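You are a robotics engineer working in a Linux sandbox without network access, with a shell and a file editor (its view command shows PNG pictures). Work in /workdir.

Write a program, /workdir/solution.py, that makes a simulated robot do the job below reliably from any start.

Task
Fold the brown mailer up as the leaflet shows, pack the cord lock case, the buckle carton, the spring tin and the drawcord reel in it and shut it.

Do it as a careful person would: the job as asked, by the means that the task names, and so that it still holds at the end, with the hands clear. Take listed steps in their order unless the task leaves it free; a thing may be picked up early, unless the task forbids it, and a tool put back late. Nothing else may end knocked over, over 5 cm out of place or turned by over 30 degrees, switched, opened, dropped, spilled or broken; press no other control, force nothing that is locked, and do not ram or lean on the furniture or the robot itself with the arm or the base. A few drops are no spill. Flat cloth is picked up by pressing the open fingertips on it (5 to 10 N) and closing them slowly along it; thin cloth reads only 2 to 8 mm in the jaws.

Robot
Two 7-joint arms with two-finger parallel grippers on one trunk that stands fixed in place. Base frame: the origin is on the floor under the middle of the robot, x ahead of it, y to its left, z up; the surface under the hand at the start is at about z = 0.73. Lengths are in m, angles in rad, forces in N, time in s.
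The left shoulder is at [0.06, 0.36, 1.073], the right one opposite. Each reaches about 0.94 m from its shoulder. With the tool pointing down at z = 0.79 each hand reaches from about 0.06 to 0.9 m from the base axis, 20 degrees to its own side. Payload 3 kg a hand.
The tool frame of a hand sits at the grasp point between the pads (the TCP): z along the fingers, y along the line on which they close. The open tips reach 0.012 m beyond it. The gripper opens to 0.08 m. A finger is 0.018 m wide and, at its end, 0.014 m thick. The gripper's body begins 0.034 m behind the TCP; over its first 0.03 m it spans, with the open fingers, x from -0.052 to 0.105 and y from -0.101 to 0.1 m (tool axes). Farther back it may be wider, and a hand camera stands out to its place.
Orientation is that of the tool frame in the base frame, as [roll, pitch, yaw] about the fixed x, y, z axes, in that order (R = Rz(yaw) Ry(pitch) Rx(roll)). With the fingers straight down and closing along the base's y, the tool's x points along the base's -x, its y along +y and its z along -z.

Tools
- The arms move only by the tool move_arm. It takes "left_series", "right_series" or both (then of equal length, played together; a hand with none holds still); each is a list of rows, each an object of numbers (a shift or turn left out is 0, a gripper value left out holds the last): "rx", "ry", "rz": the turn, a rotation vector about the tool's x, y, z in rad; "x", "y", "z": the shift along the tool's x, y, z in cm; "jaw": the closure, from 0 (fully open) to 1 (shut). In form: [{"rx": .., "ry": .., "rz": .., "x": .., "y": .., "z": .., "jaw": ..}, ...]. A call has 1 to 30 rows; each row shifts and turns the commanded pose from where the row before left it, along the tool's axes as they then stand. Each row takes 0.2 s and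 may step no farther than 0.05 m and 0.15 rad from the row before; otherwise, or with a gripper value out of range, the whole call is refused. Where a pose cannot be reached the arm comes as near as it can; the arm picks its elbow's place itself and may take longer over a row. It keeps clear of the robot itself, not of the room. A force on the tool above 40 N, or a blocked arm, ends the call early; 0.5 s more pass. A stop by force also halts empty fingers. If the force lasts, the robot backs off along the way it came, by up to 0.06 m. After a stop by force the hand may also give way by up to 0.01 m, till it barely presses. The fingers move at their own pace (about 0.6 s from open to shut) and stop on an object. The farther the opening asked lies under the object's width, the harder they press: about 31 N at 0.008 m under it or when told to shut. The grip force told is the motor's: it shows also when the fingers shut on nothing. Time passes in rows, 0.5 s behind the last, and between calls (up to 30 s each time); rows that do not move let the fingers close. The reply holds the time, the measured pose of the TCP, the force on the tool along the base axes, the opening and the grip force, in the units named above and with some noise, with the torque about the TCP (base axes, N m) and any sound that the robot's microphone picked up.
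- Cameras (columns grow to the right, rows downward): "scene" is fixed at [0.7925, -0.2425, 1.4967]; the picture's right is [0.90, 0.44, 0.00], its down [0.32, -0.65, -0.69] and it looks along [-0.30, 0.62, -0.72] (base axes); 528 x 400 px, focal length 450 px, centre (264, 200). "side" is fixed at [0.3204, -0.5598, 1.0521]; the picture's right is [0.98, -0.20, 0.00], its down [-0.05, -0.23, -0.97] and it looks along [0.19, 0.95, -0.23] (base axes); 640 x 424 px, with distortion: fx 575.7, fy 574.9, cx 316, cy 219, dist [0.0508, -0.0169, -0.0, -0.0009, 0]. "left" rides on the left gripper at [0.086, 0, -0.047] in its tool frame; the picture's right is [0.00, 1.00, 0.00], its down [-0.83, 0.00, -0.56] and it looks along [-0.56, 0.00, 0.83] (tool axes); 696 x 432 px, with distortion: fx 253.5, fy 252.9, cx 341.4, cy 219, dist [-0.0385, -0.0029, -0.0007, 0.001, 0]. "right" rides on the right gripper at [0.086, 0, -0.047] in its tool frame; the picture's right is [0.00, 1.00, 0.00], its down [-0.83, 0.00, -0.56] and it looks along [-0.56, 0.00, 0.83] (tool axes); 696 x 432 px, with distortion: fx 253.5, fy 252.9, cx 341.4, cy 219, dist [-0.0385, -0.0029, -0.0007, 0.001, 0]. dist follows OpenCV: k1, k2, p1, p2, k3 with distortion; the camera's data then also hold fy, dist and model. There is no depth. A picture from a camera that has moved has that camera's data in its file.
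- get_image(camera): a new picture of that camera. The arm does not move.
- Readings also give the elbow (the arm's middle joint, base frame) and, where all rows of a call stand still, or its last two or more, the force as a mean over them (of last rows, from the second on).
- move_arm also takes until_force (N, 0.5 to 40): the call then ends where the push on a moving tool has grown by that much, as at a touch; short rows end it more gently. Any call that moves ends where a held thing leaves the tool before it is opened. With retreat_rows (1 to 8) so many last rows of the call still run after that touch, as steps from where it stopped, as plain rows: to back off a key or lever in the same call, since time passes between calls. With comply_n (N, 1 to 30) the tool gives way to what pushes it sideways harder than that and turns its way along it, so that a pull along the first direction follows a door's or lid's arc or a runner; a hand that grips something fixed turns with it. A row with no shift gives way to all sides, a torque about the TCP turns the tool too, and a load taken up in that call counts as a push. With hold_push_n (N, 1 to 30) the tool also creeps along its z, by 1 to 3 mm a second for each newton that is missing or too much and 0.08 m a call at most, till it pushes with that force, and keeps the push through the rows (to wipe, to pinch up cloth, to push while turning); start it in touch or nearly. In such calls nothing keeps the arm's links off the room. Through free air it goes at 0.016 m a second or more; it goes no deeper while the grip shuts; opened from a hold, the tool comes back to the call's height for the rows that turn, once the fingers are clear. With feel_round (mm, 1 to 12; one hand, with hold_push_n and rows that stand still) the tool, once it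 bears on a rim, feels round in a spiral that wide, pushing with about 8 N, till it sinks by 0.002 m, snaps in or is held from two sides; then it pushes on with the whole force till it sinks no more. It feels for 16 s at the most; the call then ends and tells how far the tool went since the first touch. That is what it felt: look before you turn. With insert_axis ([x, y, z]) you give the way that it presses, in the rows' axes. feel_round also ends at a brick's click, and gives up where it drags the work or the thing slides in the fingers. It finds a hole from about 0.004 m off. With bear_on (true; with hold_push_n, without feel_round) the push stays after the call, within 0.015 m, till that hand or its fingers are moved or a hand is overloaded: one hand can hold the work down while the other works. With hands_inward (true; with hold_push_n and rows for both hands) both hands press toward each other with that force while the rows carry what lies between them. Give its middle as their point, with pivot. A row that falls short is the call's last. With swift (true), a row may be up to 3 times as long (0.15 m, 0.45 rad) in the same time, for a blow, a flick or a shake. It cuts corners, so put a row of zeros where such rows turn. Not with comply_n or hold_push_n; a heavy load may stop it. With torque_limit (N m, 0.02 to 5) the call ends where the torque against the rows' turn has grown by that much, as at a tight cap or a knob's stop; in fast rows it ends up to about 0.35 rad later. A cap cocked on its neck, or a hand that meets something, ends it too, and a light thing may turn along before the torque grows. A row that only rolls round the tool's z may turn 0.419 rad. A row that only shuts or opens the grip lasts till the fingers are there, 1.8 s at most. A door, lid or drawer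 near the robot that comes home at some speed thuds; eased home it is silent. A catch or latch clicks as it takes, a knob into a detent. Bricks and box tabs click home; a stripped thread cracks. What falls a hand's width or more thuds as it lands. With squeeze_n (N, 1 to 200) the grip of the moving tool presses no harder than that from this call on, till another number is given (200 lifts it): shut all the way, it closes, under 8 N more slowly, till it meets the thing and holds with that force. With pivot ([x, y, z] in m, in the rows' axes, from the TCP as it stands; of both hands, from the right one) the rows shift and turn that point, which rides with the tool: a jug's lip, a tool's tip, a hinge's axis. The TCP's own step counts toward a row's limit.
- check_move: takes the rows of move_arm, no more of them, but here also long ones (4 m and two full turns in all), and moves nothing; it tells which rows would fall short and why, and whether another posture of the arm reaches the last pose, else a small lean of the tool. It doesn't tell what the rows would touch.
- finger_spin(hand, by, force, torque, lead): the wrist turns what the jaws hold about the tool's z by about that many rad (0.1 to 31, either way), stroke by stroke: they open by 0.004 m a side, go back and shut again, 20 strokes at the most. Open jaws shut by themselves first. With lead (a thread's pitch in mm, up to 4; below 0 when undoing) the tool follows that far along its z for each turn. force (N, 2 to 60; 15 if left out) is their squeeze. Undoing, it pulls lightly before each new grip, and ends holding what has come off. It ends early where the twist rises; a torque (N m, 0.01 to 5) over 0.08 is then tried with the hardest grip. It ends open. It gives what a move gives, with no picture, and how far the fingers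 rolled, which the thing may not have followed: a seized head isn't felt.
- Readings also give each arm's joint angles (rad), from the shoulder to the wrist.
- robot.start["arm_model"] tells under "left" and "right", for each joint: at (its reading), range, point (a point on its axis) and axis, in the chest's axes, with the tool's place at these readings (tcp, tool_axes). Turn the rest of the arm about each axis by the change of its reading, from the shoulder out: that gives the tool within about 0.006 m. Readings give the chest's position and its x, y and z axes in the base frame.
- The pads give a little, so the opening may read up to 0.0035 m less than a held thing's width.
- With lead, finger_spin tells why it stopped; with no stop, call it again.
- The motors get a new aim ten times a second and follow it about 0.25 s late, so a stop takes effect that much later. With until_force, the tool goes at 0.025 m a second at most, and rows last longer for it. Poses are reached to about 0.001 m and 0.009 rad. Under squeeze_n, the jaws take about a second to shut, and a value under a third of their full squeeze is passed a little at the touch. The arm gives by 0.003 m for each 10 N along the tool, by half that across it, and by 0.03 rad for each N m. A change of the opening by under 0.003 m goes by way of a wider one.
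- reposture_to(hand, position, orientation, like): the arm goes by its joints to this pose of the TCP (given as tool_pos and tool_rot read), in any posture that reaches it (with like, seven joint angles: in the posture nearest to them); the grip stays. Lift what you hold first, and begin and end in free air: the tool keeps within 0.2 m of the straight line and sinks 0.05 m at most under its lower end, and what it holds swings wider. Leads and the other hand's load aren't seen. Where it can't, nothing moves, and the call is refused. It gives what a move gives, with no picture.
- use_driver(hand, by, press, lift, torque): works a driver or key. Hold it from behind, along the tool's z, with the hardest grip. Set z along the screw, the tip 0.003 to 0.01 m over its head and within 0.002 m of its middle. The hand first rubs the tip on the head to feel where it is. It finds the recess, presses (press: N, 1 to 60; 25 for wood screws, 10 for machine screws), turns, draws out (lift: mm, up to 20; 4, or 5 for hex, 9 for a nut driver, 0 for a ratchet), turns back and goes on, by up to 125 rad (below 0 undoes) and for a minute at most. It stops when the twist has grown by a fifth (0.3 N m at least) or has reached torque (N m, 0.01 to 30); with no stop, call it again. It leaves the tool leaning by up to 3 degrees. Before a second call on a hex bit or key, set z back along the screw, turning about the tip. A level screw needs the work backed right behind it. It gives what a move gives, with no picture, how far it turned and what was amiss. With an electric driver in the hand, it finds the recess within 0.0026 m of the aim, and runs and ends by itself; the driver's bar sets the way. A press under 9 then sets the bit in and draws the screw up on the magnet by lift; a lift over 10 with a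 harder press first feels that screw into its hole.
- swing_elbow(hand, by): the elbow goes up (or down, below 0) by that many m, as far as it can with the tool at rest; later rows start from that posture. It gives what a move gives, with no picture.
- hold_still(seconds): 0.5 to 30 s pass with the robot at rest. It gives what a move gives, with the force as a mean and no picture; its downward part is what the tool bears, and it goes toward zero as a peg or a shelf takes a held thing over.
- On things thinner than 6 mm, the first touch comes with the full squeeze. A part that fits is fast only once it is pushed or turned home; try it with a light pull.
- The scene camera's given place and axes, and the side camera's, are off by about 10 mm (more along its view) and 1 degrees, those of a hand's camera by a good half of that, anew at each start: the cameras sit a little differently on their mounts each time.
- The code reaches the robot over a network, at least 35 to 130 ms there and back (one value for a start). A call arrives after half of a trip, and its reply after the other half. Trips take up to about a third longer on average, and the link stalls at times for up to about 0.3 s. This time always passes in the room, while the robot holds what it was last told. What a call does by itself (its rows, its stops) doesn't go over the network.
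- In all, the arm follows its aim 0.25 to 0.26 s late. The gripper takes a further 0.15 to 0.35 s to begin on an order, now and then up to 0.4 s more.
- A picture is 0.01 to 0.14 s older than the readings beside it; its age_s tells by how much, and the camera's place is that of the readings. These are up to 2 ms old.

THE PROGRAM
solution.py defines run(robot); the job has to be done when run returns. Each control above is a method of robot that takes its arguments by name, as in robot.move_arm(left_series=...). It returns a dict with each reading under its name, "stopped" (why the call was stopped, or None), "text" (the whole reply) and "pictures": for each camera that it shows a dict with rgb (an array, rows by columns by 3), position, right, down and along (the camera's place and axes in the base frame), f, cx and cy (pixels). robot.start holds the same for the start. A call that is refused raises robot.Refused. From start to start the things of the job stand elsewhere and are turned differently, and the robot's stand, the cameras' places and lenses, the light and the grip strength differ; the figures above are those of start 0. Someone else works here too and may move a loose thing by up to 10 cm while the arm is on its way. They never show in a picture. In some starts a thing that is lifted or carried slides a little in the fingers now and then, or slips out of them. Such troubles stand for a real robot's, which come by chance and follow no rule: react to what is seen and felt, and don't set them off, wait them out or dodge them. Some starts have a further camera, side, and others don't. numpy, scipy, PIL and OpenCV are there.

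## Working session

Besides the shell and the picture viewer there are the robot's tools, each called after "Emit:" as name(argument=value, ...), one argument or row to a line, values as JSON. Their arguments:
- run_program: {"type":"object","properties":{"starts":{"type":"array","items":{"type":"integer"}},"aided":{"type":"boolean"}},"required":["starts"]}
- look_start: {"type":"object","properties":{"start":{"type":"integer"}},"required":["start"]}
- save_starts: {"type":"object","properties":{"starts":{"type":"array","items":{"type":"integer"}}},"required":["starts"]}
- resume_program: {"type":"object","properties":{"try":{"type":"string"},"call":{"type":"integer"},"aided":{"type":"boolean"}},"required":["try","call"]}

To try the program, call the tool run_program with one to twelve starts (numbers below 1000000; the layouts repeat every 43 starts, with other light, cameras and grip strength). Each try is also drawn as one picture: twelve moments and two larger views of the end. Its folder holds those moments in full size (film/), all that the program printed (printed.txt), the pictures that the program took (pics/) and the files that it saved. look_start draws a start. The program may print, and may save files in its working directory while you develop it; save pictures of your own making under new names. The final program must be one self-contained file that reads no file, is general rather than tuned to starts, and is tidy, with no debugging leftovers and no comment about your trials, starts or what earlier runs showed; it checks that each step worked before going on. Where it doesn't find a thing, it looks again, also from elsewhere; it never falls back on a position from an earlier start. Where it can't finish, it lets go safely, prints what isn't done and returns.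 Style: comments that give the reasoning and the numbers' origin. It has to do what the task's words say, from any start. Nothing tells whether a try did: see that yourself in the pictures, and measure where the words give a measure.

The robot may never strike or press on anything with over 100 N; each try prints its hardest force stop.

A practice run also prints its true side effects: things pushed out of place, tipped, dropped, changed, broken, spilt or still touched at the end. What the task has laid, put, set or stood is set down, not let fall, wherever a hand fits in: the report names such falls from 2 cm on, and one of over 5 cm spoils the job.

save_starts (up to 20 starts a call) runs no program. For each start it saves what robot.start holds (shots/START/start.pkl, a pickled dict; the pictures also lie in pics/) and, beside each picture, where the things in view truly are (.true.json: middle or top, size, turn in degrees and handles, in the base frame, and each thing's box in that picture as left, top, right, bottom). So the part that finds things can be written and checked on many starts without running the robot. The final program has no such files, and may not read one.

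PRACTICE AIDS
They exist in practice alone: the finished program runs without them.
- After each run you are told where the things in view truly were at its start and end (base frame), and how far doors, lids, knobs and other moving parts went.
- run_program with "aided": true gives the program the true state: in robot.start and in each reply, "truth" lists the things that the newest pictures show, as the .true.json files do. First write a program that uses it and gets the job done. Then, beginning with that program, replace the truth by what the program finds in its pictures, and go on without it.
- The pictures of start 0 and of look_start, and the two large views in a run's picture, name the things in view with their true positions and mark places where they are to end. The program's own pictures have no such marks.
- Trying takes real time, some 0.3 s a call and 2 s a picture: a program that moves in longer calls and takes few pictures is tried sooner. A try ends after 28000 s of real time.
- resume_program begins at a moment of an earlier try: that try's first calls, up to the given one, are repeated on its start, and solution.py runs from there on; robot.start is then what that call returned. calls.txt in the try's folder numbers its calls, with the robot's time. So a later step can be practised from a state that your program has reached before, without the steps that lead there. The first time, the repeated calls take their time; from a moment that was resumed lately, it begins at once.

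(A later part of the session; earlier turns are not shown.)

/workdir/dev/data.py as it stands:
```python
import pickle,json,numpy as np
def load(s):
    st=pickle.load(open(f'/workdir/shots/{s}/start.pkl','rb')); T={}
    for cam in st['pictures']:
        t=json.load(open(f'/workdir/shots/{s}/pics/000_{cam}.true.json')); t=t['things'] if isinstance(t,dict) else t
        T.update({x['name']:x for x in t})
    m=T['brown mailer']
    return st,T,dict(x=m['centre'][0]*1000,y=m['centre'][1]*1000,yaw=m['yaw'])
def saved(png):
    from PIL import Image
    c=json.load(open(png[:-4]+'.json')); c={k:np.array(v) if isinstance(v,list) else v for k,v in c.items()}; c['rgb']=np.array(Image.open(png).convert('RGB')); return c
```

```bash
cd /workdir; ls; wc -l src/*.py dev/tail.py dev/mock2.py; cat dev/build.sh
```

```text
__pycache__
dev
pics
runs
shots
solution.py
src
start0
  172 src/a_geo.py
  184 src/b_see.py
  135 src/c_find.py
  276 src/d_arm.py
  188 src/e_bot.py
  203 src/f_items.py
  556 src/g_fold.py
   42 src/h_run.py
  104 dev/tail.py
   73 dev/mock2.py
 1933 total
#!/bin/bash
# build.sh final | LAST AID ATTEMPTS [run step]
cd /workdir
if [ "$1" = final ]; then cat src/[a-z]_*.py > solution.py; else
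R=None; [ -n "$4" ] && R="('$4', $5)"
(cat src/[a-z]_*.py; sed "s/__LAST__/$1/; s/__AID__/$2/; s/__ATTEMPTS__/$3/; s/__RESUME__/$R/" dev/tail.py) > solution.py; fi
python3 -m py_compile solution.py
```

```bash
cd /workdir; cat src/a_geo.py src/b_see.py
```

```text
import re

import cv2
import numpy as np
from scipy.spatial.transform import Rotation

# ---------------------------------------------------------------- geometry
# Lengths are in mm and angles in degrees; only the robot's calls use m and rad.
# A pose is (position, rotation matrix); a waypoint may add the jaws' opening.

X, Y, Z = np.eye(3)
TABLE = 730.0


class Trouble(Exception):
    """A step's check failed; the step is let go of and tried again."""


def vec(*parts):
    return np.array(parts, float)


def sin(angle):
    return np.sin(np.radians(angle))


def cos(angle):
    return np.cos(np.radians(angle))


def wrap(angle):
    return (angle + 180) % 360 - 180


def unit(v):
    return np.asarray(v, float) / np.linalg.norm(v)


def rot(axis, angle):
    x, y, z = unit(axis)
    k = np.array([[0, -z, y], [z, 0, -x], [-y, x, 0]])
    return np.eye(3) + sin(angle) * k + (1 - cos(angle)) * k @ k


def axes(along, closing):
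    """Tool axes from the way the fingers point and the line on which they close."""
    z = unit(along)
    y = unit(closing - z * (closing @ z))
    return np.column_stack([np.cross(y, z), y, z])


def down(camera):
    """Fingers straight down, with the hand's camera on the given side."""
    return axes(-Z, np.cross(-Z, camera))


def lean(toward, angle):
    """Tips the top of the hand toward a level direction."""
    return rot(np.cross(Z, toward), angle)


def upright(R):
    """R, turned the shortest way till the fingers point down."""
    axis = np.cross(R[:, 2], -Z)
    size = np.linalg.norm(axis)
    return R if size < 1e-6 else rot(axis, np.degrees(np.arctan2(size, -R[2, 2]))) @ R


def between(a, b, step, turn, least=1):
    """Evenly spaced poses after a, up to b, at most step mm and turn rad apart."""
    (p, R), (q, Q) = a[:2], b[:2]
    spin = Rotation.from_matrix(R.T @ Q).as_rotvec()
    n = max(least, int(np.ceil(max(np.linalg.norm(q - p) / step, np.linalg.norm(spin) / turn) - 1e-6)))
    return [(p + (q - p) * i / n, R @ Rotation.from_rotvec(spin * i / n).as_matrix()) for i in range(1, n + 1)]


def moved(waypoint, x=0, y=0, z=0):
    return (waypoint[0] + vec(x, y, z), *waypoint[1:])


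def on_side(side, way):
    """Waypoints written for the mailer's right side (+1), mirrored for its left (-1)."""
    S = np.diag([side, 1.0, 1.0])
    return [(S @ w[0], S @ w[1] @ np.diag([1.0, side, 1.0]), *w[2:]) for w in way]


def touching(point, R, spot, opening=None):
    """The waypoint at which the hand's own `spot` (tool axes) lies at `point`."""
    return point - R @ vec(*spot), R, opening


def gap(balls, others):
    """The least distance to the other balls, for each set of balls; balls are (centres, radii)."""
    (centres, radii), (places, sizes) = balls, others
    places = places.reshape(-1, 3)
    squares = (centres ** 2).sum(2)[:, :, None] + (places ** 2).sum(1) - 2 * centres @ places.T
    return (np.sqrt(np.maximum(squares, 0)) - radii[:, None] - np.resize(sizes, len(places))).min((1, 2))


# ---------------------------------------------------------------- the mailer
# Mailer frame: origin under the middle of the base, x along the base's long side,
# y toward the lid. The outline was measured in pictures of the flat blank; the card
# is 3 mm thick and its creases lie in its middle plane.

HALF_CARD = 1.5


def both_halves(half):
    return half + [(-x, y) for x, y in reversed(half)]


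def panel_table():
    """name: (panel it hangs on, way out from its crease, crease's distance, flat outline)."""
    panels = {
        'base': (None, None, None, both_halves([(93.4, -55.5), (93.4, 55.5)])),
        'front': ('base', -Y, 55.5, both_halves([(0, -102.5), (8, -106), (11, -113), (90, -113), (90, -55.5)])),
        'back': ('base', Y, 55.5, both_halves([(90, 55.5), (90, 113.5)])),
        'lid': ('back', Y, 113.5, both_halves([(82, 113.5), (82, 221.1)])),
        'tuck': ('lid', Y, 221.1, both_halves([(76.7, 221.1), (76.7, 253), (73, 263), (65, 270.5), (55, 272.5)])),
    }
    ear = [(90, 58.5), (140, 58.5), (140, 96), (116, 110), (90, 110.7)]
    inner = [(158.1, 52.3), (213, 49.7), (213, 42), (216, 37), (216, 21), (213, 15)]
    wing = [(82, 115), (100, 124), (110, 133), (120, 146), (130, 163), (130, 197.5), (82, 214.7)]
    for name, s in (('left', -1), ('right', 1)):
        for part, parent, crease, outline in (
                ('front ear', 'front', 90, [(x, -y) for x, y in ear]),
                ('back ear', 'back', 90, ear),
                ('outer wall', 'base', 93.4, [(93.4, -56.5), (151.3, -56.5), (151.3, 56.5), (93.4, 56.5)]),
                ('wall top', name + ' outer wall', 151.3, [(151.3, -53), (158.1, -53), (158.1, 53), (151.3, 53)]),
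                ('inner wall', name + ' wall top', 158.1, inner + [(x, -y) for x, y in reversed(inner)]),
                ('wing', 'lid', 82, wing)):
            panels[f'{name} {part}'] = (parent, s * X, crease, [(s * x, y) for x, y in outline])
    return panels


PANELS = panel_table()


def placed(state):
    """Each panel's rotation and shift from the flat blank to the base frame.

    A state holds the mailer's 'x', 'y' and 'yaw', and the angle of each crease that is bent.
    """
    frames = {}
    for name, (parent, out, crease, _) in PANELS.items():
        if parent is None:
            frames[name] = rot(Z, state['yaw']), vec(state['x'], state['y'], TABLE)
            continue
        R, t = frames[parent]
        if state.get(name):
            bend, hinge = rot(np.cross(out, Z), state[name]), crease * out + HALF_CARD * Z
            R, t = R @ bend, t + R @ (hinge - bend @ hinge)
        frames[name] = R, t
    return frames


def panel_points(spacing=None):
    """Each panel's corners, or points along its edges, on both faces of the card."""
    points = {}
    for name, (*_, outline) in PANELS.items():
        a = np.array(outline, float)
        if spacing:
            edges = zip(a, np.roll(a, -1, 0))
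            a = np.array([p + (q - p) * (i + 0.5) / n for p, q in edges
                          for n in [int(np.linalg.norm(q - p) / spacing)] for i in range(n)])
        points[name] = np.vstack([np.c_[a, np.full(len(a), z)] for z in (0, 2 * HALF_CARD)])
    return points


def in_room(points, state):
    """Points given for each panel, as one array in the base frame."""
    return np.vstack([points[name] @ R.T + t for name, (R, t) in placed(state).items()])


# ---------------------------------------------------------------- seeing

CORNERS, EDGE_POINTS = panel_points(), panel_points(spacing=5)
PANEL_ENDS = np.cumsum([len(corners) for corners in CORNERS.values()])[:-1]


def sample(image, uv):
    uv = np.asarray(uv, np.float32)
    return cv2.remap(image, uv[..., 0], uv[..., 1], cv2.INTER_LINEAR, borderValue=0)


def blur(image, sigma):
    return cv2.GaussianBlur(image, (0, 0), sigma)


class Shot:
    """A hand camera's picture, freed of distortion, with its colours told against the table's."""

    def __init__(self, picture, mount, hiding=()):
        # mount: the camera's offset from its given place (3 shifts, 3 turns); calibration updates it.
        self.mount = mount
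        self.place = np.array(picture['position']) * 1000
        self.axes = np.column_stack([picture[k] for k in ('right', 'down', 'along')])
        self.f = vec(picture['f'], picture.get('fy', picture['f']))
        self.centre = vec(picture['cx'], picture['cy'])
        K = np.array([[self.f[0], 0, self.centre[0]], [0, self.f[1], self.centre[1]], [0, 0, 1]])
        rgb = cv2.undistort(np.float32(picture['rgb']), K, np.array(picture.get('dist', np.zeros(5)), float))
        self.known = np.float32(rgb.sum(2) > 0)
        for centre, radius in hiding:
            self.hide(centre, radius)
        # Log colour ratios are the same in sun and shade. Most of a picture is grey table or wall,
        # so its 35th percentile of yellowness is the colour cast.
        red, green, blue = np.moveaxis(np.log(blur(rgb, 0.7) + 4), 2, 0)
        self.light = (red + green + blue) / 3
        yellow, rosy = (red + green) / 2 - blue, red - green
        cast = np.percentile(yellow[self.known > 0], 35)
        self.yellow = yellow - cast
        self.rosy = rosy - np.median(rosy[np.abs(self.yellow) < 0.05])
        # The card is 0.30 yellower than the table and 0.16 rosier; red and orange things are far rosier.
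        self.brown = np.float32(np.clip((self.yellow - 0.05) / 0.2, 0, 1) * (self.rosy < 0.42))
        self.votes = cv2.resize((2 * self.brown - 1) * self.known, None, fx=0.5, fy=0.5, interpolation=cv2.INTER_AREA)

    def local(self, points):
        turn = Rotation.from_rotvec(np.radians(self.mount[3:])).as_matrix()
        return ((points - self.place) @ self.axes - self.mount[:3]) @ turn

    def pixels(self, points):
        q = self.local(points)
        return self.centre + self.f * q[..., :2] / np.maximum(q[..., 2:], 10)

    def hide(self, centre, radius):
        """Marks what a ball of the robot covers as unknown."""
        q = self.local(centre)
        if q[2] > radius / 2:
            across = unit(np.cross(q, X))
            angles = np.arange(0, 360, 30)[:, None]
            rim = q + radius * (cos(angles) * across + sin(angles) * np.cross(unit(q), across))
            uv = self.centre + self.f * rim[:, :2] / np.maximum(rim[:, 2:], 5)
            cv2.fillConvexPoly(self.known, cv2.convexHull(np.int32(uv)), 0)

    def from_above(self, image, xs, ys, height=0.0):
        """The image laid on a level grid (rows x, columns y), and where on it anything was seen."""
        grid = np.stack(np.broadcast_arrays(xs[:, None], ys, TABLE + height), 2)
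        uv = self.pixels(grid)
        return sample(image, uv), (sample(self.known, uv) > 0.99) & (self.local(grid)[..., 2] > 10)

    def silhouette(self, corners, scale):
        """The mailer's silhouette, from its corners in the base frame, at `scale` times the picture's size."""
        mask = np.zeros([int(n * scale) for n in self.known.shape], np.uint8)
        uv = np.int32(np.round(16 * ((self.pixels(corners) + 0.5) * scale - 0.5)))
        for panel in np.split(uv, PANEL_ENDS):
            for face in np.split(panel, 2):
                cv2.fillPoly(mask, [face], 1, shift=4)
        return mask

    def on_mailer(self, state, xs, ys, height, margin=7):
        """Where on a level grid the picture shows the mailer, or lies within margin / 2 pixels of it."""
        mask = cv2.dilate(self.silhouette(in_room(CORNERS, state), 1), np.ones((margin, margin)))
        return self.from_above(np.float32(mask), xs, ys, height)[0] > 0.1

    def edge_gaps(self, state, reach):
        """For the model's edge points on its silhouette: which they are, their outward normals,
        how many pixels farther out the brown ends, and whether a clean edge was there at all."""
        drawn = np.float32(self.silhouette(in_room(CORNERS, state), 3))
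        drawn = blur(cv2.resize(drawn, self.known.shape[::-1], interpolation=cv2.INTER_AREA), 1.0)
        uv = self.pixels(in_room(EDGE_POINTS, state))[None]
        normals = -np.column_stack([sample(cv2.Sobel(drawn, -1, *d), uv)[0] for d in ((1, 0), (0, 1))]) / 8
        slope = np.linalg.norm(normals, axis=1)
        which = np.flatnonzero((slope > 0.25) & (sample(drawn, uv)[0] < 0.8))
        if not len(which):
            return which, np.zeros((0, 2)), np.zeros(0), np.zeros(0, bool)
        normals = normals[which] / slope[which, None]
        lines = uv[0, which, None] + np.arange(-reach, reach + 0.5)[:, None] * normals[:, None]
        model, seen = sample(drawn, lines), sample(self.brown, lines)
        usable = (sample(self.known, lines).min(1) > 0.99) & (model[:, 0] > 0.9) & (model[:, -1] < 0.1)
        inside, outside = seen[:, :1], seen[:, -1:]
        # The area under a step tells where the step is, whatever the blur.
        gaps = ((seen - outside) / np.maximum(inside - outside, 0.1) - model).sum(1)
        clean = (inside[:, 0] > 0.7) & (outside[:, 0] < 0.35)
        return which[usable], normals[usable], gaps[usable], clean[usable]


def overlap(shots, state):
    """Brown pixels inside the model's silhouette, less those that aren't brown."""
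    corners = in_room(CORNERS, state)
    return sum(float(shot.votes[shot.silhouette(corners, 0.5) > 0].sum()) for shot in shots)


def rough_fit(shots, state, steps, halvings):
    """Climbs to the best overlap, one value at a time; steps gives each value's first step."""
    best = overlap(shots, state)
    for level in range(halvings):
        climbing = True
        while climbing:
            climbing = False
            for key, step in steps.items():
                for change in (step / 2 ** level, -step / 2 ** level):
                    trial = {**state, key: state.get(key, 0) + change}
                    score = overlap(shots, trial)
                    if score > best + 1:
                        state, best, climbing = trial, score, True
                        break
    return state, best


def fine_fit(shots, state, spread, mounts=()):
    """Least squares on the silhouette's edges. spread: how far each free value may lie from the given one.

    The given camera mounts are fitted along with it. Returns the state and the share of the outline that fits.
    """
    keys, first, state = list(spread), dict(state), dict(state)
    # A hand camera sits some 6 mm and 0.6 degrees off its given place. The last unknown, in pixels,
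    # is how much all brown edges seem to stand out.
    weight = 1 / np.r_[list(spread.values()), np.tile([6, 6, 6, 0.6, 0.6, 0.6], len(mounts)), 0.5]
    swell, share = 0.0, 0.0
    for reach in (9, 7, 5, 4, 4, 4):
        found = [shot.edge_gaps(state, reach) for shot in shots]

        def outward(trial):
            points = in_room(EDGE_POINTS, trial)
            return np.concatenate([(shot.pixels(points[which]) * normals).sum(1)
                                   for shot, (which, normals, _, _) in zip(shots, found)])

        now = outward(state)
        if len(now) < 30:
            return state, 0.0
        columns = [(outward({**state, key: state.get(key, 0) + 0.1}) - now) / 0.1 for key in keys]
        for mount in mounts:
            for i in range(6):
                mount[i] += 0.1
                columns.append((outward(state) - now) / 0.1)
                mount[i] -= 0.1
        gaps, clean = (np.concatenate([f[i] for f in found]) for i in (2, 3))
        gaps = gaps - swell
        share = float(np.mean(clean & (np.abs(gaps) < 1.5)))
        trust = clean / np.sqrt(1 + (gaps / (reach / 4)) ** 2)
        off = np.r_[[state.get(key, 0) - first.get(key, 0) for key in keys], np.ravel(mounts), swell]
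        J = np.vstack([np.column_stack(columns + [np.ones(len(now))]) * trust[:, None], np.diag(weight)])
        change = np.linalg.lstsq(J, np.r_[gaps * trust, -off * weight], rcond=None)[0]
        for key, d in zip(keys, change):
            state[key] = state.get(key, 0) + float(d)
        for i, mount in enumerate(mounts):
            mount += change[len(keys) + 6 * i:][:6]
        swell += change[-1]
    return state, share


def find_blank(shots):
    """The flat blank's rough pose: the largest brown patch on the table, tried in every turn."""
    xs, ys = np.arange(50, 1000, 5.0), np.arange(-500, 800, 5.0)
    views = [shot.from_above(shot.brown, xs, ys) for shot in shots]
    brown = sum(view * seen for view, seen in views) / np.maximum(1, sum(seen * 1 for _, seen in views))
    count, _, stats, middles = cv2.connectedComponentsWithStats(np.uint8(brown > 0.5))
    if count < 2:
        return None
    column, row = middles[1 + np.argmax(stats[1:, cv2.CC_STAT_AREA])]
    # The blank's centre of area lies 54 mm from the base's middle, toward the lid.
    starts = [{'x': xs[0] + 5 * row + 54 * sin(yaw), 'y': ys[0] + 5 * column - 54 * cos(yaw), 'yaw': yaw}
              for yaw in range(-180, 180, 10)]
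    starts.sort(key=lambda state: -overlap(shots, state))
    fits = [rough_fit(shots, state, {'x': 24, 'y': 24, 'yaw': 8}, 4) for state in starts[:4]]
    return max(fits, key=lambda fit: fit[1])[0]
```

```bash
cd /workdir; cat src/d_arm.py
```

```text
# ---------------------------------------------------------------- the arms

OTHER = {'left': 'right', 'right': 'left'}
SIDE = {'left': -1, 'right': 1}  # the side of the mailer that each hand works on
TIP = 12.2  # the fingertips reach this far beyond the TCP; they are 18 wide and 13.5 thick

# The hand as balls in the tool frame (x, y, z, radius): fingers, body, camera, wrist.
HAND = np.array([(0, 0, -8, 22), (0, -45, -12, 22), (0, 45, -12, 22)]
                + [(0, y, z, r) for y in (-78, -40, 0, 40, 78) for z, r in ((-54, 26), (-78, 31))]
                + [(94, 0, -59, 22), (60, 0, -78, 12), (-40, 0, -60, 22), (0, -68, -122, 30), (0, 90, -100, 20)]
                + [(0, 0, -125, 48), (0, 0, -170, 50), (0, 0, -215, 55), (0, 0, -250, 50)], float)
LINK_RADII = vec(75, 70, 65, 65, 65, 65, 60, 55, 55, 45, 45, 60)


def hand_balls(p, R):
    return p[:, None] + HAND[:, :3] @ R.transpose(0, 2, 1), HAND[:, 3]


class Arm:
    """One arm's kinematics in the base frame, for many postures (rows of joint angles) at once."""

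    def __init__(self, model, chest, chest_axes):
        C = np.array(chest_axes).T
        self.zero = np.array(model['at'])
        self.low, self.high = np.array(model['range']).T
        self.points, self.tcp = ((np.array(model[key]) @ C.T + chest) * 1000 for key in ('point', 'tcp'))
        self.axes = np.array([unit(C @ axis) for axis in model['axis']])
        self.tool = Rotation.from_matrix(C @ np.array(model['tool_axes']).T).as_matrix()
        self.skew = np.array([np.cross(np.eye(3), axis) for axis in self.axes])

    def forward(self, q):
        """The tool's position and axes, and each joint's point and axis."""
        angles = (q - self.zero)[:, :, None, None]
        turns = np.eye(3) + np.sin(angles) * self.skew + (1 - np.cos(angles)) * (self.skew @ self.skew)
        R, t, points, directions = np.broadcast_to(np.eye(3), (len(q), 3, 3)), np.zeros((len(q), 3)), [], []
        for i in range(7):
            points.append(R @ self.points[i] + t)
            directions.append(R @ self.axes[i])
            R = R @ turns[:, i]
            t = points[-1] - R @ self.points[i]
        return R @ self.tcp + t, R @ self.tool, np.stack(points, 1), np.stack(directions, 1)

    def solve(self, q, p, R, rounds=4):
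        """Damped least squares toward the pose; returns the postures and how far each stays off (mm)."""
        for k in range(rounds + 1):
            at, turned, points, directions = self.forward(q)
            error = np.hstack([(p - at) / 1000, Rotation.from_matrix(R @ turned.transpose(0, 2, 1)).as_rotvec()])
            if k == rounds or np.abs(error).max() < 2e-4:
                break
            Jt = np.concatenate([np.cross(directions, (at[:, None] - points) / 1000), directions], 2)
            change = (Jt @ np.linalg.solve(Jt.transpose(0, 2, 1) @ Jt + 4e-4 * np.eye(6), error[:, :, None]))[:, :, 0]
            q = np.clip(q + change / np.maximum(1, 2 * np.abs(change).max(1, keepdims=True)), self.low, self.high)
        return q, 1000 * np.linalg.norm(error[:, :3], axis=1) + 100 * np.linalg.norm(error[:, 3:], axis=1)

    def postures(self, p, R):
        """Different postures that reach the pose, from seeds with the elbow swung round and the wrist turned."""
        x, y, _ = p - self.points[0]
        bearing = np.arctan2(y, x) * self.axes[0][2]
        seeds = [[bearing + swing, 0.3, -0.8 * swing, 2.0, 0, 0.8, wrist]
                 for swing in np.arange(-1.6, 1.7, 0.4) for wrist in (-2.9, -0.8, 1.3)]
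        q, error = self.solve(np.clip(seeds, self.low, self.high), p, R, 25)
        kept = []
        for posture in q[error < 0.5]:
            if all(np.abs(posture - other).max() > 0.15 for other in kept):
                kept.append(posture)
        return np.array(kept).reshape(-1, 7)

    def balls(self, q):
        """The arm's links, from the shoulder on, and the hand."""
        p, R, points, directions = self.forward(q.reshape(-1, 7))
        shoulder, elbow, wrist = points[:, 1], points[:, 3], points[:, 5]
        forearm = directions[:, 4] * np.sign(np.sum(directions[:, 4] * (wrist - elbow), 1))[:, None]
        links = [shoulder, (shoulder + points[:, 2]) / 2, points[:, 2], elbow + 45 * directions[:, 3],
                 elbow - 45 * directions[:, 3], wrist - 280 * forearm, wrist - 200 * forearm]
        links += [wrist - back * forearm + aside * directions[:, 5] for back in (0, 100) for aside in (-55, 55)] + [wrist]
        centres, radii = hand_balls(p, R)
        return np.concatenate([np.stack(links, 1), centres], 1), np.r_[LINK_RADII, radii]

    def own_clearance(self, balls):
        """The least distance from the trunk, of the links from the table and of the hand from the shoulder."""
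        centres, radii = balls[0][:, 1:], balls[1][1:]
        trunk = np.hypot(centres[:, :, 0] + 30, centres[:, :, 1]) - 40 - radii
        table = centres[:, :11, 2] - TABLE - 20 - radii[:11]
        shoulder = np.linalg.norm(centres[:, 6:] - vec(*self.points[0, :2], 1000), axis=2) - 90 - radii[6:]
        return np.hstack([trunk, table, shoulder]).min(1)


UNREACHABLE = 100  # the cost of a way that no posture can follow


class Hands:
    """Moves the hands along waypoints, which are given in each hand's own frame of work."""

    def __init__(self, robot):
        self.robot, self.reply = robot, robot.start
        start = robot.start
        self.arm = {hand: Arm(start['arm_model'][hand], start['chest position'], start['chest axes']) for hand in OTHER}
        # Rows are steps from the commanded pose, so that pose is kept track of.
        self.aim = {hand: self.measured(hand) for hand in OTHER}
        self.frame = {hand: (np.eye(3), TABLE * Z) for hand in OTHER}
        self.room = None
        self.high = 200  # the height at which the hands travel
        self.clicks = 0

    # ---- readings

    def measured(self, hand):
        return (np.array(self.reply[hand + '_tool_pos']) * 1000,
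                Rotation.from_euler('xyz', self.reply[hand + '_tool_rot']).as_matrix())

    def joints(self, hand):
        return np.array([self.reply[hand + '_joint angles']])

    def balls(self, hand):
        return self.arm[hand].balls(self.joints(hand))

    def width(self, hand):
        return self.reply[hand + '_width'] * 1000

    def force(self, hand):
        return self.frame[hand][0].T @ self.reply[hand + '_ft_force']

    def to_base(self, hand, waypoint):
        R, t = self.frame[hand]
        return t + R @ waypoint[0], R @ waypoint[1]

    def to_frame(self, hand, pose):
        R, t = self.frame[hand]
        return R.T @ (pose[0] - t), R.T @ pose[1]

    def pose(self, hand):
        return self.to_frame(hand, self.aim[hand])

    def short(self, hand):
        """How far the hand is held back from its commanded place."""
        return self.to_frame(hand, self.measured(hand))[0] - self.pose(hand)[0]

    def set_frame(self, hand, place):
        self.frame[hand] = rot(Z, place['yaw']), vec(place['x'], place['y'], TABLE)

    # ---- straight moves

    def rows(self, ways, step, turn):
        """For each row: the number of the waypoint it leads to, each hand's row, and where the hands then are."""
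        rows, at = [], {hand: self.aim[hand] for hand in ways}
        for number, waypoints in enumerate(zip(*ways.values())):
            goals = [self.to_base(hand, waypoint) for hand, waypoint in zip(ways, waypoints)]
            count = max(len(between(at[hand], goal, step, turn)) for hand, goal in zip(ways, goals))
            for poses in zip(*[between(at[hand], goal, step, turn, count) for hand, goal in zip(ways, goals)]):
                row = {}
                for hand, waypoint, pose in zip(ways, waypoints, poses):
                    (p, R), at[hand] = at[hand], pose
                    values = np.r_[R.T @ (pose[0] - p) / 10, Rotation.from_matrix(R.T @ pose[1]).as_rotvec()]
                    row[hand] = dict(zip(('x', 'y', 'z', 'rx', 'ry', 'rz'), values.tolist()))
                    if len(waypoint) > 2 and waypoint[2] is not None:
                        row[hand]['jaw'] = float(np.clip(1 - waypoint[2] / 80, 0, 1))
                rows.append((number, row, dict(at)))
        return rows

    def together(self, ways, step=45, turn=0.145, again=2, **options):
        """Moves each given hand along its way, at most step mm and turn rad to a row."""
        rows = self.rows(ways, step, turn)
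        for first in range(0, len(rows), 30):
            part = rows[first:first + 30]
            self.reply = self.robot.move_arm(**{hand + '_series': [row[hand] for _, row, _ in part] for hand in ways},
                                             **options)
            self.clicks += self.reply['text'].count('click')
            self.aim.update(part[-1][2])
            if self.reply['stopped']:
                return self.after_stop(ways, part, step, turn, again, options)
        for hand in ways:
            if np.linalg.norm(self.short(hand)) > 14:
                self.take_aim(ways)
                raise Trouble(f'the {hand} hand fell short')

    def take_aim(self, hands):
        self.aim.update({hand: self.measured(hand) for hand in hands})

    def after_stop(self, ways, part, step, turn, again, options):
        """A stop sets the commanded poses to where the hands are. A jolt passes, so the move is taken up again."""
        why, meant = self.reply['stopped'], dict(self.aim)
        if 'until_force' in options and 'force' in why:
            return self.take_aim(ways)
        self.take_aim(OTHER)
        if not again or 'force' not in why:
            raise Trouble(why)
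        row = re.search(r'row (\d+)', why)
        number = min(part[:int(row[1])] if row else part,
                     key=lambda row: sum(np.linalg.norm(row[2][hand][0] - self.aim[hand][0]) for hand in ways))[0]
        for hand in set(OTHER) - set(ways):
            if np.linalg.norm(meant[hand][0] - self.aim[hand][0]) > 3:
                self.go(hand, [self.to_frame(hand, meant[hand])], step=4, again=0)
        self.together({hand: way[number:] for hand, way in ways.items()}, step, turn, again - 1, **options)

    def go(self, hand, way, **options):
        self.together({hand: way}, **options)

    def grip(self, hand, opening):
        self.go(hand, [(*self.pose(hand), opening)])

    def shift(self, hand, *shifts, **options):
        p, R = self.pose(hand)
        self.go(hand, [(p + shift, R) for shift in np.cumsum(shifts, axis=0)], **options)

    def rise(self, hand):
        p, R = self.pose(hand)
        if p[2] < self.high - 1:
            self.go(hand, [(vec(p[0], p[1], self.high), R)])

    def wait(self, seconds):
        self.reply = self.robot.hold_still(seconds=seconds)

    # ---- choosing postures
    # Straight moves keep the posture that they begin in, so each way begins with a swing to the
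    # posture that follows it best: clear of the joints' limits, the room and the other arm.

    def over(self, waypoint):
        return vec(*waypoint[0][:2], max(self.high, waypoint[0][2])), upright(waypoint[1])

    def crowding(self, hand, q, others):
        """The cost of coming near anything, for each series of postures."""
        balls = self.arm[hand].balls(q)
        fixed = self.arm[hand].own_clearance(balls)
        if self.room:
            fixed = np.minimum(fixed, self.room.clearance(balls))
        cost = np.maximum(0, 20 - fixed) ** 2 / 60
        if others:
            cost += np.maximum(0, 40 - gap(balls, others)) ** 2 / 200
        return cost.reshape(len(q), -1).max(1)

    def plan(self, hand, way, others=None, leave_room=None):
        """The best series of postures for the way, beginning above it, and its cost.

        others: balls to keep clear of all the way; leave_room: balls that the other arm sweeps afterward.
        """
        arm, at = self.arm[hand], self.to_base(hand, self.over(way[0]))
        series = [arm.postures(*at)]
        if not len(series[0]):
            return None, np.inf
        cost = np.zeros(len(series[0]))
        for waypoint in way:
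            for at in between(at, self.to_base(hand, waypoint), 60, 0.25):
                q, error = arm.solve(series[-1], *at)
                cost = np.maximum(cost, np.where(error > 1, UNREACHABLE + error, 0))
                series.append(q)
        q, now = np.stack(series, 1), self.joints(hand)
        slack = np.minimum(q - arm.low, arm.high - q).min(1)
        cost += 200 * (np.maximum(0, 0.25 - slack) ** 2).sum(1)
        # A joint that jumps tells of a singular pose; the arm itself tends to keep its third joint near 0.
        cost += 20 * np.maximum(0, np.abs(np.diff(q, axis=1)).max((1, 2)) - 0.45) + 2 * np.abs(q[:, :, 2]).mean(1)
        swing = now + (q[:, :1] - now) * np.linspace(0.2, 0.9, 6)[:, None]
        cost += 0.2 * np.abs(q[:, 0] - now).max(1) + self.crowding(hand, np.hstack([swing, q]), others)
        if leave_room:
            cost += self.crowding(hand, q[:, -1:], leave_room)
        return q[np.argmin(cost)], cost.min()

    def swing(self, hand, way, leave_room=None):
        """Brings the hand above the way's start."""
        self.rise(hand)
        q, cost = self.plan(hand, way, self.balls(OTHER[hand]), leave_room)
        if cost > UNREACHABLE:
            raise Trouble(f'the {hand} arm cannot reach')
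        p, R = self.to_base(hand, self.over(way[0]))
        self.reply = self.robot.reposture_to(hand=hand, position=(p / 1000).tolist(), like=q[0].tolist(),
                                             orientation=Rotation.from_matrix(R).as_euler('xyz').tolist())
        self.aim[hand] = p, R
        if self.reply['stopped']:
            self.take_aim(OTHER)
            raise Trouble(self.reply['stopped'])

    def sweep(self, hand, way):
        """The balls that the arm would sweep along the way."""
        q, _ = self.plan(hand, way)
        return None if q is None else self.arm[hand].balls(q)
```

```bash
cd /workdir; cat src/e_bot.py src/f_items.py
```

```text
# ---------------------------------------------------------------- hands and eyes together

ROOM = {'x': 0, 'y': 0, 'yaw': 0}  # the base frame, as a frame of work
FITS = 0.6  # a right fit has at least this share of the mailer's outline on an edge in the picture


def distance(a, b):
    return np.hypot(a['x'] - b['x'], a['y'] - b['y'])


def near(a, b, reach, turn):
    return distance(a, b) < reach and abs(wrap(a['yaw'] - b['yaw'])) < turn


def fit_mailer(shots, state, doubt):
    """The state that fits the shots, and how well. doubt: how far creases may be from the given angles."""
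    spread = {**{name: 5 for name in state if name in PANELS}, 'x': 12, 'y': 12, 'yaw': 4, **doubt}
    fit = fine_fit(shots, rough_fit(shots, state, {k: v / 2 for k, v in doubt.items()}, 3)[0], spread)
    if fit[1] < 0.8:
        fit = max(fit, fine_fit(shots, rough_fit(shots, state, spread, 3)[0], spread), key=lambda fit: fit[1])
    if fit[1] < FITS:
        # Someone may have moved it by 100 mm.
        shifts = range(-120, 121, 30)
        starts = [{**state, 'x': state['x'] + x, 'y': state['y'] + y, 'yaw': state['yaw'] + yaw}
                  for x in shifts for y in shifts for yaw in range(-45, 46, 15)]
        for start in sorted(starts, key=lambda start: -overlap(shots, start))[:3]:
            start = rough_fit(shots, start, {'x': 16, 'y': 16, 'yaw': 8}, 3)[0]
            fit = max(fit, fine_fit(shots, rough_fit(shots, start, spread, 3)[0], spread), key=lambda fit: fit[1])
    return fit


class Bot(Hands):
    """Keeps track of the mailer, the items and what each hand holds."""

    def __init__(self, robot):
        super().__init__(robot)
        self.mount = {hand: np.zeros(6) for hand in OTHER}
        self.state, self.items, self.holding = None, {}, {}
        self.first_place = self.place = None

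    def shot(self, hand, picture=None):
        picture = picture or self.robot.get_image(camera=hand)['pictures'][hand]
        (p, R), half = self.measured(hand), self.width(hand) / 2
        fingers = [(p + R @ vec(0, side * (half + y), z), radius)
                   for side in (-1, 1) for y, z, radius in ((7, 3, 19), (10, -14, 21), (14, -30, 24))]
        centres, radii = self.balls(OTHER[hand])
        return Shot(picture, self.mount[hand], fingers + list(zip(centres[0], radii)))

    def expect(self, values):
        self.state = {**self.state, **values}
        # A swing may sink by 50 mm, and the fingertips are to pass 20 mm above the card.
        self.high = max(200, in_room(CORNERS, self.state)[:, 2].max() - TABLE + TIP + 70)

    def look(self, hands, doubt=None):
        """Finds the mailer anew with these hands' cameras; their frames of work follow it."""
        state, share = fit_mailer([self.shot(hand) for hand in hands], self.state, doubt or {})
        if share < FITS:
            raise Trouble('the mailer does not look as it should')
        self.expect(state)
        for hand in hands:
            self.set_frame(hand, state)

    def check(self, hand, creases):
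        """Looks whether the creases rest as they should; each comes with its usual angle and how far it may be off."""
        self.expect({name: usual for name, (usual, _) in creases.items()})
        self.look([hand], {name: 30 for name in creases})
        for name, (usual, tolerance) in creases.items():
            if abs(self.state[name] - usual) > tolerance:
                raise Trouble(f'the {name} stands at {self.state[name]:.0f} degrees')

    def clear_for(self, hand, way):
        """Parks the other hand if it is idle and in the way."""
        other = OTHER[hand]
        if other not in self.holding and self.plan(hand, way, self.balls(other))[1] > self.plan(hand, way)[1] + 1:
            self.park(other)

    def approach(self, hand, way, leave_room=None):
        """Takes the hand to the way's start, with a last look from above it."""
        self.release(hand)
        self.set_frame(hand, self.state)
        self.clear_for(hand, way)
        self.swing(hand, way, leave_room)
        before = self.state
        self.look([hand])
        if not near(before, self.state, 20, 6):
            raise Trouble('the mailer has moved')
        self.go(hand, way[:1])

    def park(self, hand):
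        """Draws the hand back, to before its shoulder."""
        self.release(hand)
        self.set_frame(hand, ROOM)
        self.swing(hand, [(vec(320, min(450, self.room.wall - 150) if hand == 'left' else -350, 380), down(-X))])

    def release(self, hand):
        """Takes the push off a held wall, opens and backs off along the fingers."""
        if self.holding.pop(hand, None):
            p, R = self.pose(hand)
            p, opening = p + 5 * Z, min(80, max(50, self.width(hand) + 14))
            self.go(hand, [(p, R, opening)] * 4 + [(p + 10 * Z - 60 * R[:, 2], R)], step=25)

    def let_go(self):
        """Frees both hands, whatever they were at."""
        for hand in OTHER:
            try:
                if self.pose(hand)[0][2] < self.high - 1:
                    self.holding[hand] = 'something'
                self.release(hand)
                self.rise(hand)
            except (Trouble, self.robot.Refused):
                self.take_aim(OTHER)

    def look_from_both_sides(self):
        for hand in OTHER:
            self.set_frame(hand, self.place)
            way = on_side(SIDE[hand], [(vec(200, -10, 310), down(X))])
            self.clear_for(hand, way)
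            self.swing(hand, way)
        self.look(OTHER, {name: 30 for name in self.state if name in PANELS})

    # ---- the items

    def table_area(self):
        return self.room.edge, 950, self.place['y'] - 150, self.room.wall

    def spot(self, name, shots, area):
        """Notes the item's place, if any of the shots shows it."""
        found = [find_item(name, shot, self.room, self.state, area) for shot in shots]
        found = [item for item in found if item]
        if found:
            self.items[name] = max(found, key=lambda item: item['score'])
        return bool(found)

    def search(self, name):
        """Looks for the item from one place after another."""
        self.release('left')
        self.set_frame('left', ROOM)
        x, y = self.room.edge, self.room.wall
        for place, camera in (((x + 130, y - 200), -X), ((x + 300, y - 130), Y), ((x + 300, y - 300), -Y),
                              ((x + 130, y - 450), -X)):
            way = [(vec(*place, 310), down(camera))]
            self.clear_for('left', way)
            self.swing('left', way)
            if self.spot(name, [self.shot('left')], self.table_area()):
                return
        raise Trouble(f'the {name} is nowhere to be seen')


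def survey(bot):
    """Finds the blank, the room and the items, and sets the hand cameras right.

    A camera's offset on its mount turns with the hand, so views from opposite sides tell it.
    """
    shots = [bot.shot(hand) for hand in OTHER]
    blank = find_blank(shots)
    if blank is None:
        raise Trouble('no blank in sight')
    bot.room = Room(shots, blank)
    middle = vec(blank['x'] - 54 * sin(blank['yaw']), blank['y'] + 54 * cos(blank['yaw']), 0)
    middle = np.minimum(middle, vec(min(510, bot.room.foot(middle[1]) - 200), 130, 0))  # within both arms' reach
    for hand, offset, camera in (('right', vec(0, 60, 310), Y), ('right', vec(0, -90, 220), -Y),
                                 ('right', vec(-30, -300, 310), -Y), ('left', vec(0, 90, 220), Y),
                                 ('left', vec(0, -10, 310), -Y)):
        bot.set_frame(hand, ROOM)
        bot.swing(hand, [(middle + offset, down(camera))])
        shots.append(bot.shot(hand))
    bot.swing('left', [(vec(bot.room.edge + 150, bot.room.wall - 210, 310), down(-X))])
    shots.append(bot.shot('left'))
    blank, share = find_blank(shots[2:]) or blank, 0
    for _ in range(2):
        blank, share = fine_fit(shots, blank, {'x': 50, 'y': 50, 'yaw': 20}, list(bot.mount.values()))
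    if share < 0.75:
        for mount in bot.mount.values():
            mount[:] = 0
        raise Trouble('the views of the blank do not agree')
    bot.state, bot.room = blank, Room(shots, blank)
    # The mailer is worked on with its lid away from the robot, 520 mm from the wall: that leaves the left arm
    # and the items their room. The arms have most play 490 mm ahead. Lying flat it needs 335 mm to the leaflet.
    y = bot.room.wall - 520
    foot = bot.room.foot(y + vec(-130, -60, 0, 60, 130)).min()
    x = min(max(490, bot.room.edge + 135), foot - 200)
    bot.place = {'x': x, 'y': y, 'yaw': -90}
    bot.first_place = {**bot.place, 'x': min(max(420, bot.room.edge + 55), foot - 335)}
    for name in ITEMS:
        if not bot.spot(name, [shots[0], shots[-1]], bot.table_area()):
            bot.search(name)


# ---------------------------------------------------------------- handling the items
# The left hand does this, since the items lie on its side. A grasp is given in the item's
# frame (x along its length) as the tool's axes and the width that the jaws will read.

GRASP_HEIGHT = 11 + TIP  # the fingertips reach halfway down an item
CARRY_HEIGHT = 45 + TIP  # it is carried 12 mm above the others, so that it has not far to fall


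def at_item(bot, item, grasp, height):
    """The waypoint, in the left hand's frame of work, that has this grasp over the item."""
    return bot.to_frame('left', (vec(item['x'], item['y'], TABLE + height), rot(Z, item['yaw']) @ grasp[0]))


def reach_of(name):
    length, width, _ = ITEMS[name]
    return length / 2 if is_round(name) else np.hypot(length, width) / 2


def outline_of(name, item):
    length, width, _ = ITEMS[name]
    angles = np.arange(0, 360, 15)
    ring = np.column_stack([cos(angles), sin(angles), 0 * angles])
    ring = ring if is_round(name) else ring / np.abs(ring).max(1, keepdims=True)
    return (ring * vec(length, width, 0) / 2) @ rot(Z, item['yaw']).T + vec(item['x'], item['y'], TABLE + 20)


def grasp_margin(bot, name, grasp):
    """How much room the hand has at this grasp: from the wall, the leaflet, the mailer and the other items."""
    item = bot.items[name]
    p, R = vec(item['x'], item['y'], TABLE + GRASP_HEIGHT), rot(Z, item['yaw']) @ grasp[0]
    balls = hand_balls(p[None], R[None])
    body = balls[0][:, 3:], balls[1][3:]
    margin = min(bot.room.clearance(body)[0], gap(body, (in_room(EDGE_POINTS, bot.state), vec(0)))[0])
    others = [outline_of(other, place) for other, place in bot.items.items() if other != name]
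    x, y, _ = np.abs((np.vstack(others + [in_room(EDGE_POINTS, bot.state)]) - p) @ upright(R)).T
    # The fingers stand 8 mm off the item and are 13.5 mm thick; 5 mm from them is as good as 10 from a wall.
    return min(margin, 5 + np.maximum(x - 9, y - grasp[1] / 2 - 21.5).min())


def plain_grasps(name):
    """Upright, across the length: the way the item goes into the mailer."""
    return [(down(rot(Z, turn) @ Y), ITEMS[name][0]) for turn in range(0, 360, 30 if is_round(name) else 180)]


def awkward_grasps(name):
    """Also across the width, askew (the jaws turn the item straight) and leaning."""
    length, width, _ = ITEMS[name]
    turns = range(0, 360, 15) if is_round(name) else [t + d for t in range(0, 360, 90) for d in (0, -15, 15)]
    return [(rot(Z, turn) @ lean(Y, tilt) @ down(Y), length if abs(cos(turn)) > 0.7 else width)
            for turn in turns for tilt in (0, -15, 15, -30)]


def pick(bot, name, grasps, onward):
    """Takes the item with the grasp that suits both it and the way onward(grasp); returns that grasp."""
    def way(grasp):
        item = bot.items[name]
        clear = {**item, 'y': min(item['y'], bot.room.wall - 130)}  # where the hand can turn beside the wall
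        return [at_item(bot, place, grasp, z) for place, z in
                ((clear, 150), (item, 130), (item, GRASP_HEIGHT), (item, CARRY_HEIGHT), (clear, CARRY_HEIGHT))] + onward(grasp)

    def effort(grasp):
        return max(0, 15 - grasp_margin(bot, name, grasp)) + 4 * np.linalg.norm(grasp[0][:2, 2])

    bot.release('left')
    for _ in range(3):
        grasp = min(sorted(grasps, key=effort)[:6], key=lambda grasp: effort(grasp) + bot.plan('left', way(grasp))[1])
        bot.clear_for('left', way(grasp))
        bot.swing('left', way(grasp))
        bot.go('left', [(*w, min(80, grasp[1] + 16)) for w in way(grasp)[:2]])
        # A last look from close by, since someone may have moved it.
        was = bot.items[name]
        if not bot.spot(name, [bot.shot('left')], (was['x'] - 110, was['x'] + 110, was['y'] - 110, was['y'] + 110)):
            del bot.items[name]
            raise Trouble(f'the {name} is no longer there')
        item = bot.items[name]
        item['yaw'] = was['yaw'] + wrap(2 * (item['yaw'] - was['yaw'])) / 2
        if near(was, item, 15, 15):
            break
    else:
        raise Trouble(f'the {name} does not stay put')
    above, low, *lifted = way(grasp)[1:5]
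    bot.go('left', [above, moved(low, z=30)])
    bot.go('left', [low], step=8, again=0)
    bot.grip('left', 0)
    if abs(bot.width('left') - grasp[1]) > 6:
        raise Trouble(f'the {name} is not in the jaws')
    bot.go('left', lifted, step=18)
    return grasp


def still_held(bot, name, grasp):
    if abs(bot.width('left') - grasp[1]) > 6:
        raise Trouble(f'the {name} has slipped out')


def swept_by_blank(bot):
    """Level points that the blank passes over on its way to the place of work."""
    if bot.state.get('back', 0) > 40:
        return in_room(EDGE_POINTS, bot.state)[:, :2]
    places = carry_places(bot.state, bot.first_place) + carry_places(bot.first_place, bot.place)
    points = [in_room(EDGE_POINTS, place)[::6, :2] for place in places]
    # The camera of the hand that holds the lid down comes low beside it.
    return np.vstack(points + [vec(bot.first_place['x'] + 165, bot.first_place['y'] + 190)])


def badly_placed(bot, name, swept):
    item = bot.items[name]
    return (np.hypot(*(swept - (item['x'], item['y'])).T).min() < reach_of(name) + 8
            or max(grasp_margin(bot, name, grasp) for grasp in plain_grasps(name)) < 8)


def free_spot(bot, name, swept):
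    """A place with room all round, where the item can lie with its length ahead."""
    def worth(spot):
        others = [distance(spot, item) for other, item in bot.items.items() if other != name]
        clear = np.hypot(*(swept - (spot['x'], spot['y'])).T).min()
        return min(others + [115, 2 * clear]) - 0.03 * distance(spot, bot.items[name])

    room = bot.room
    return max(({'x': x, 'y': y, 'yaw': 0} for x in np.arange(max(room.edge + 50, 380), 900, 15)
                for y in np.arange(bot.place['y'] + 200, room.wall - 124, 15)
                if x < room.foot(y + vec(-50, 0, 50)).min() - 100), key=worth)


def shift_item(bot, name, swept):
    """Sets the item down in a free place."""
    spot = free_spot(bot, name, swept)

    def onward(grasp):
        item = bot.items[name]
        ahead = np.degrees(np.arctan2(grasp[0][1, 1], grasp[0][0, 1]))
        askew = wrap(4 * ahead) / 4
        yaw = item['yaw'] + wrap(2 * (-(ahead if is_round(name) else askew) - item['yaw'])) / 2
        return [at_item(bot, {**spot, 'yaw': yaw}, grasp, z) for z in (CARRY_HEIGHT, GRASP_HEIGHT + 1)]

    bot.set_frame('left', ROOM)
    grasp = pick(bot, name, awkward_grasps(name), onward)
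    way = onward(grasp)
    bot.go('left', way[:-1], step=35)
    bot.go('left', way[-1:], step=9, again=0)
    still_held(bot, name, grasp)
    bot.grip('left', min(80, grasp[1] + 14))
    bot.rise('left')
    bot.items[name] = spot


def find_missing(bot, names):
    for name in names:
        if name not in bot.items:
            bot.search(name)


def make_room(bot):
    """Moves the items that lie where the blank is to go, or where they are hard to grasp."""
    find_missing(bot, ITEMS)
    swept = swept_by_blank(bot)
    for name in ITEMS:
        if badly_placed(bot, name, swept):
            shift_item(bot, name, swept)


# Two rows, seen from the front wall. The upright lid keeps the hand from the back row, so an item for it is set
# down in the middle and pushed. name: where it is set down, and the fingers' x, y and opening as they push it.
PACKING = {'spring tin': ((33, -4), [(33, -38, 14), (33, -32, 14), (47, -3, 14)]),
           'cord lock case': ((-22, -6), [(-22, -41, 20), (-22, -3, 20)]),
           'buckle carton': ((23, -23), [(-26, -23, 0), (-5, -23, 0)]),
           'drawcord reel': ((-33, -23), [])}


def pack(bot, name):
    def fingers(x, y, z, opening=None):
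        return vec(x, y, z + TIP), down(-Y), opening

    def onward(grasp):
        # Round the lid's left wing, then over the wall (61 mm) in front of the lid.
        p, R = at_item(bot, bot.items[name], grasp, CARRY_HEIGHT)
        return [(vec(-270, np.clip(p[1], -60, 120), p[2]), R), fingers(-270, -22, 45), fingers(-160, -22, 45),
                fingers(-160, -22, 85), fingers(x, -22, 85), fingers(x, y, 66), fingers(x, y, 30), fingers(x, y, 18)]

    (x, y), pushes = PACKING[name]
    bring(bot, bot.place)
    find_missing(bot, [name])
    if max(grasp_margin(bot, name, grasp) for grasp in plain_grasps(name)) < 3:
        shift_item(bot, name, swept_by_blank(bot))
    bot.set_frame('left', bot.state)
    grasp = pick(bot, name, plain_grasps(name), onward)
    way = onward(grasp)
    del bot.items[name]
    bot.go('left', way[:-2], step=35)
    # The hand's body clears the walls by 3 mm with the fingertips at 18; the item is then 4 mm above the base.
    bot.go('left', way[-2:], step=9, again=0)
    still_held(bot, name, grasp)
    bot.grip('left', grasp[1] + 6)
    # The fingertips pass over the item at 32 and push it at 18.
    way = [fingers(x, y, 32)]
    if pushes:
        way += [fingers(*pushes[0][:2], 32, pushes[0][2])] * 3 + [fingers(*p[:2], 18, p[2]) for p in pushes]
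    bot.go('left', way, step=12)
    p, R = bot.pose('left')
    bot.go('left', [(p + vec(0, -3, 15), R), (vec(p[0], -22, 90), R), (vec(p[0], -30, bot.high), R)])
    bot.look(['left'])
```

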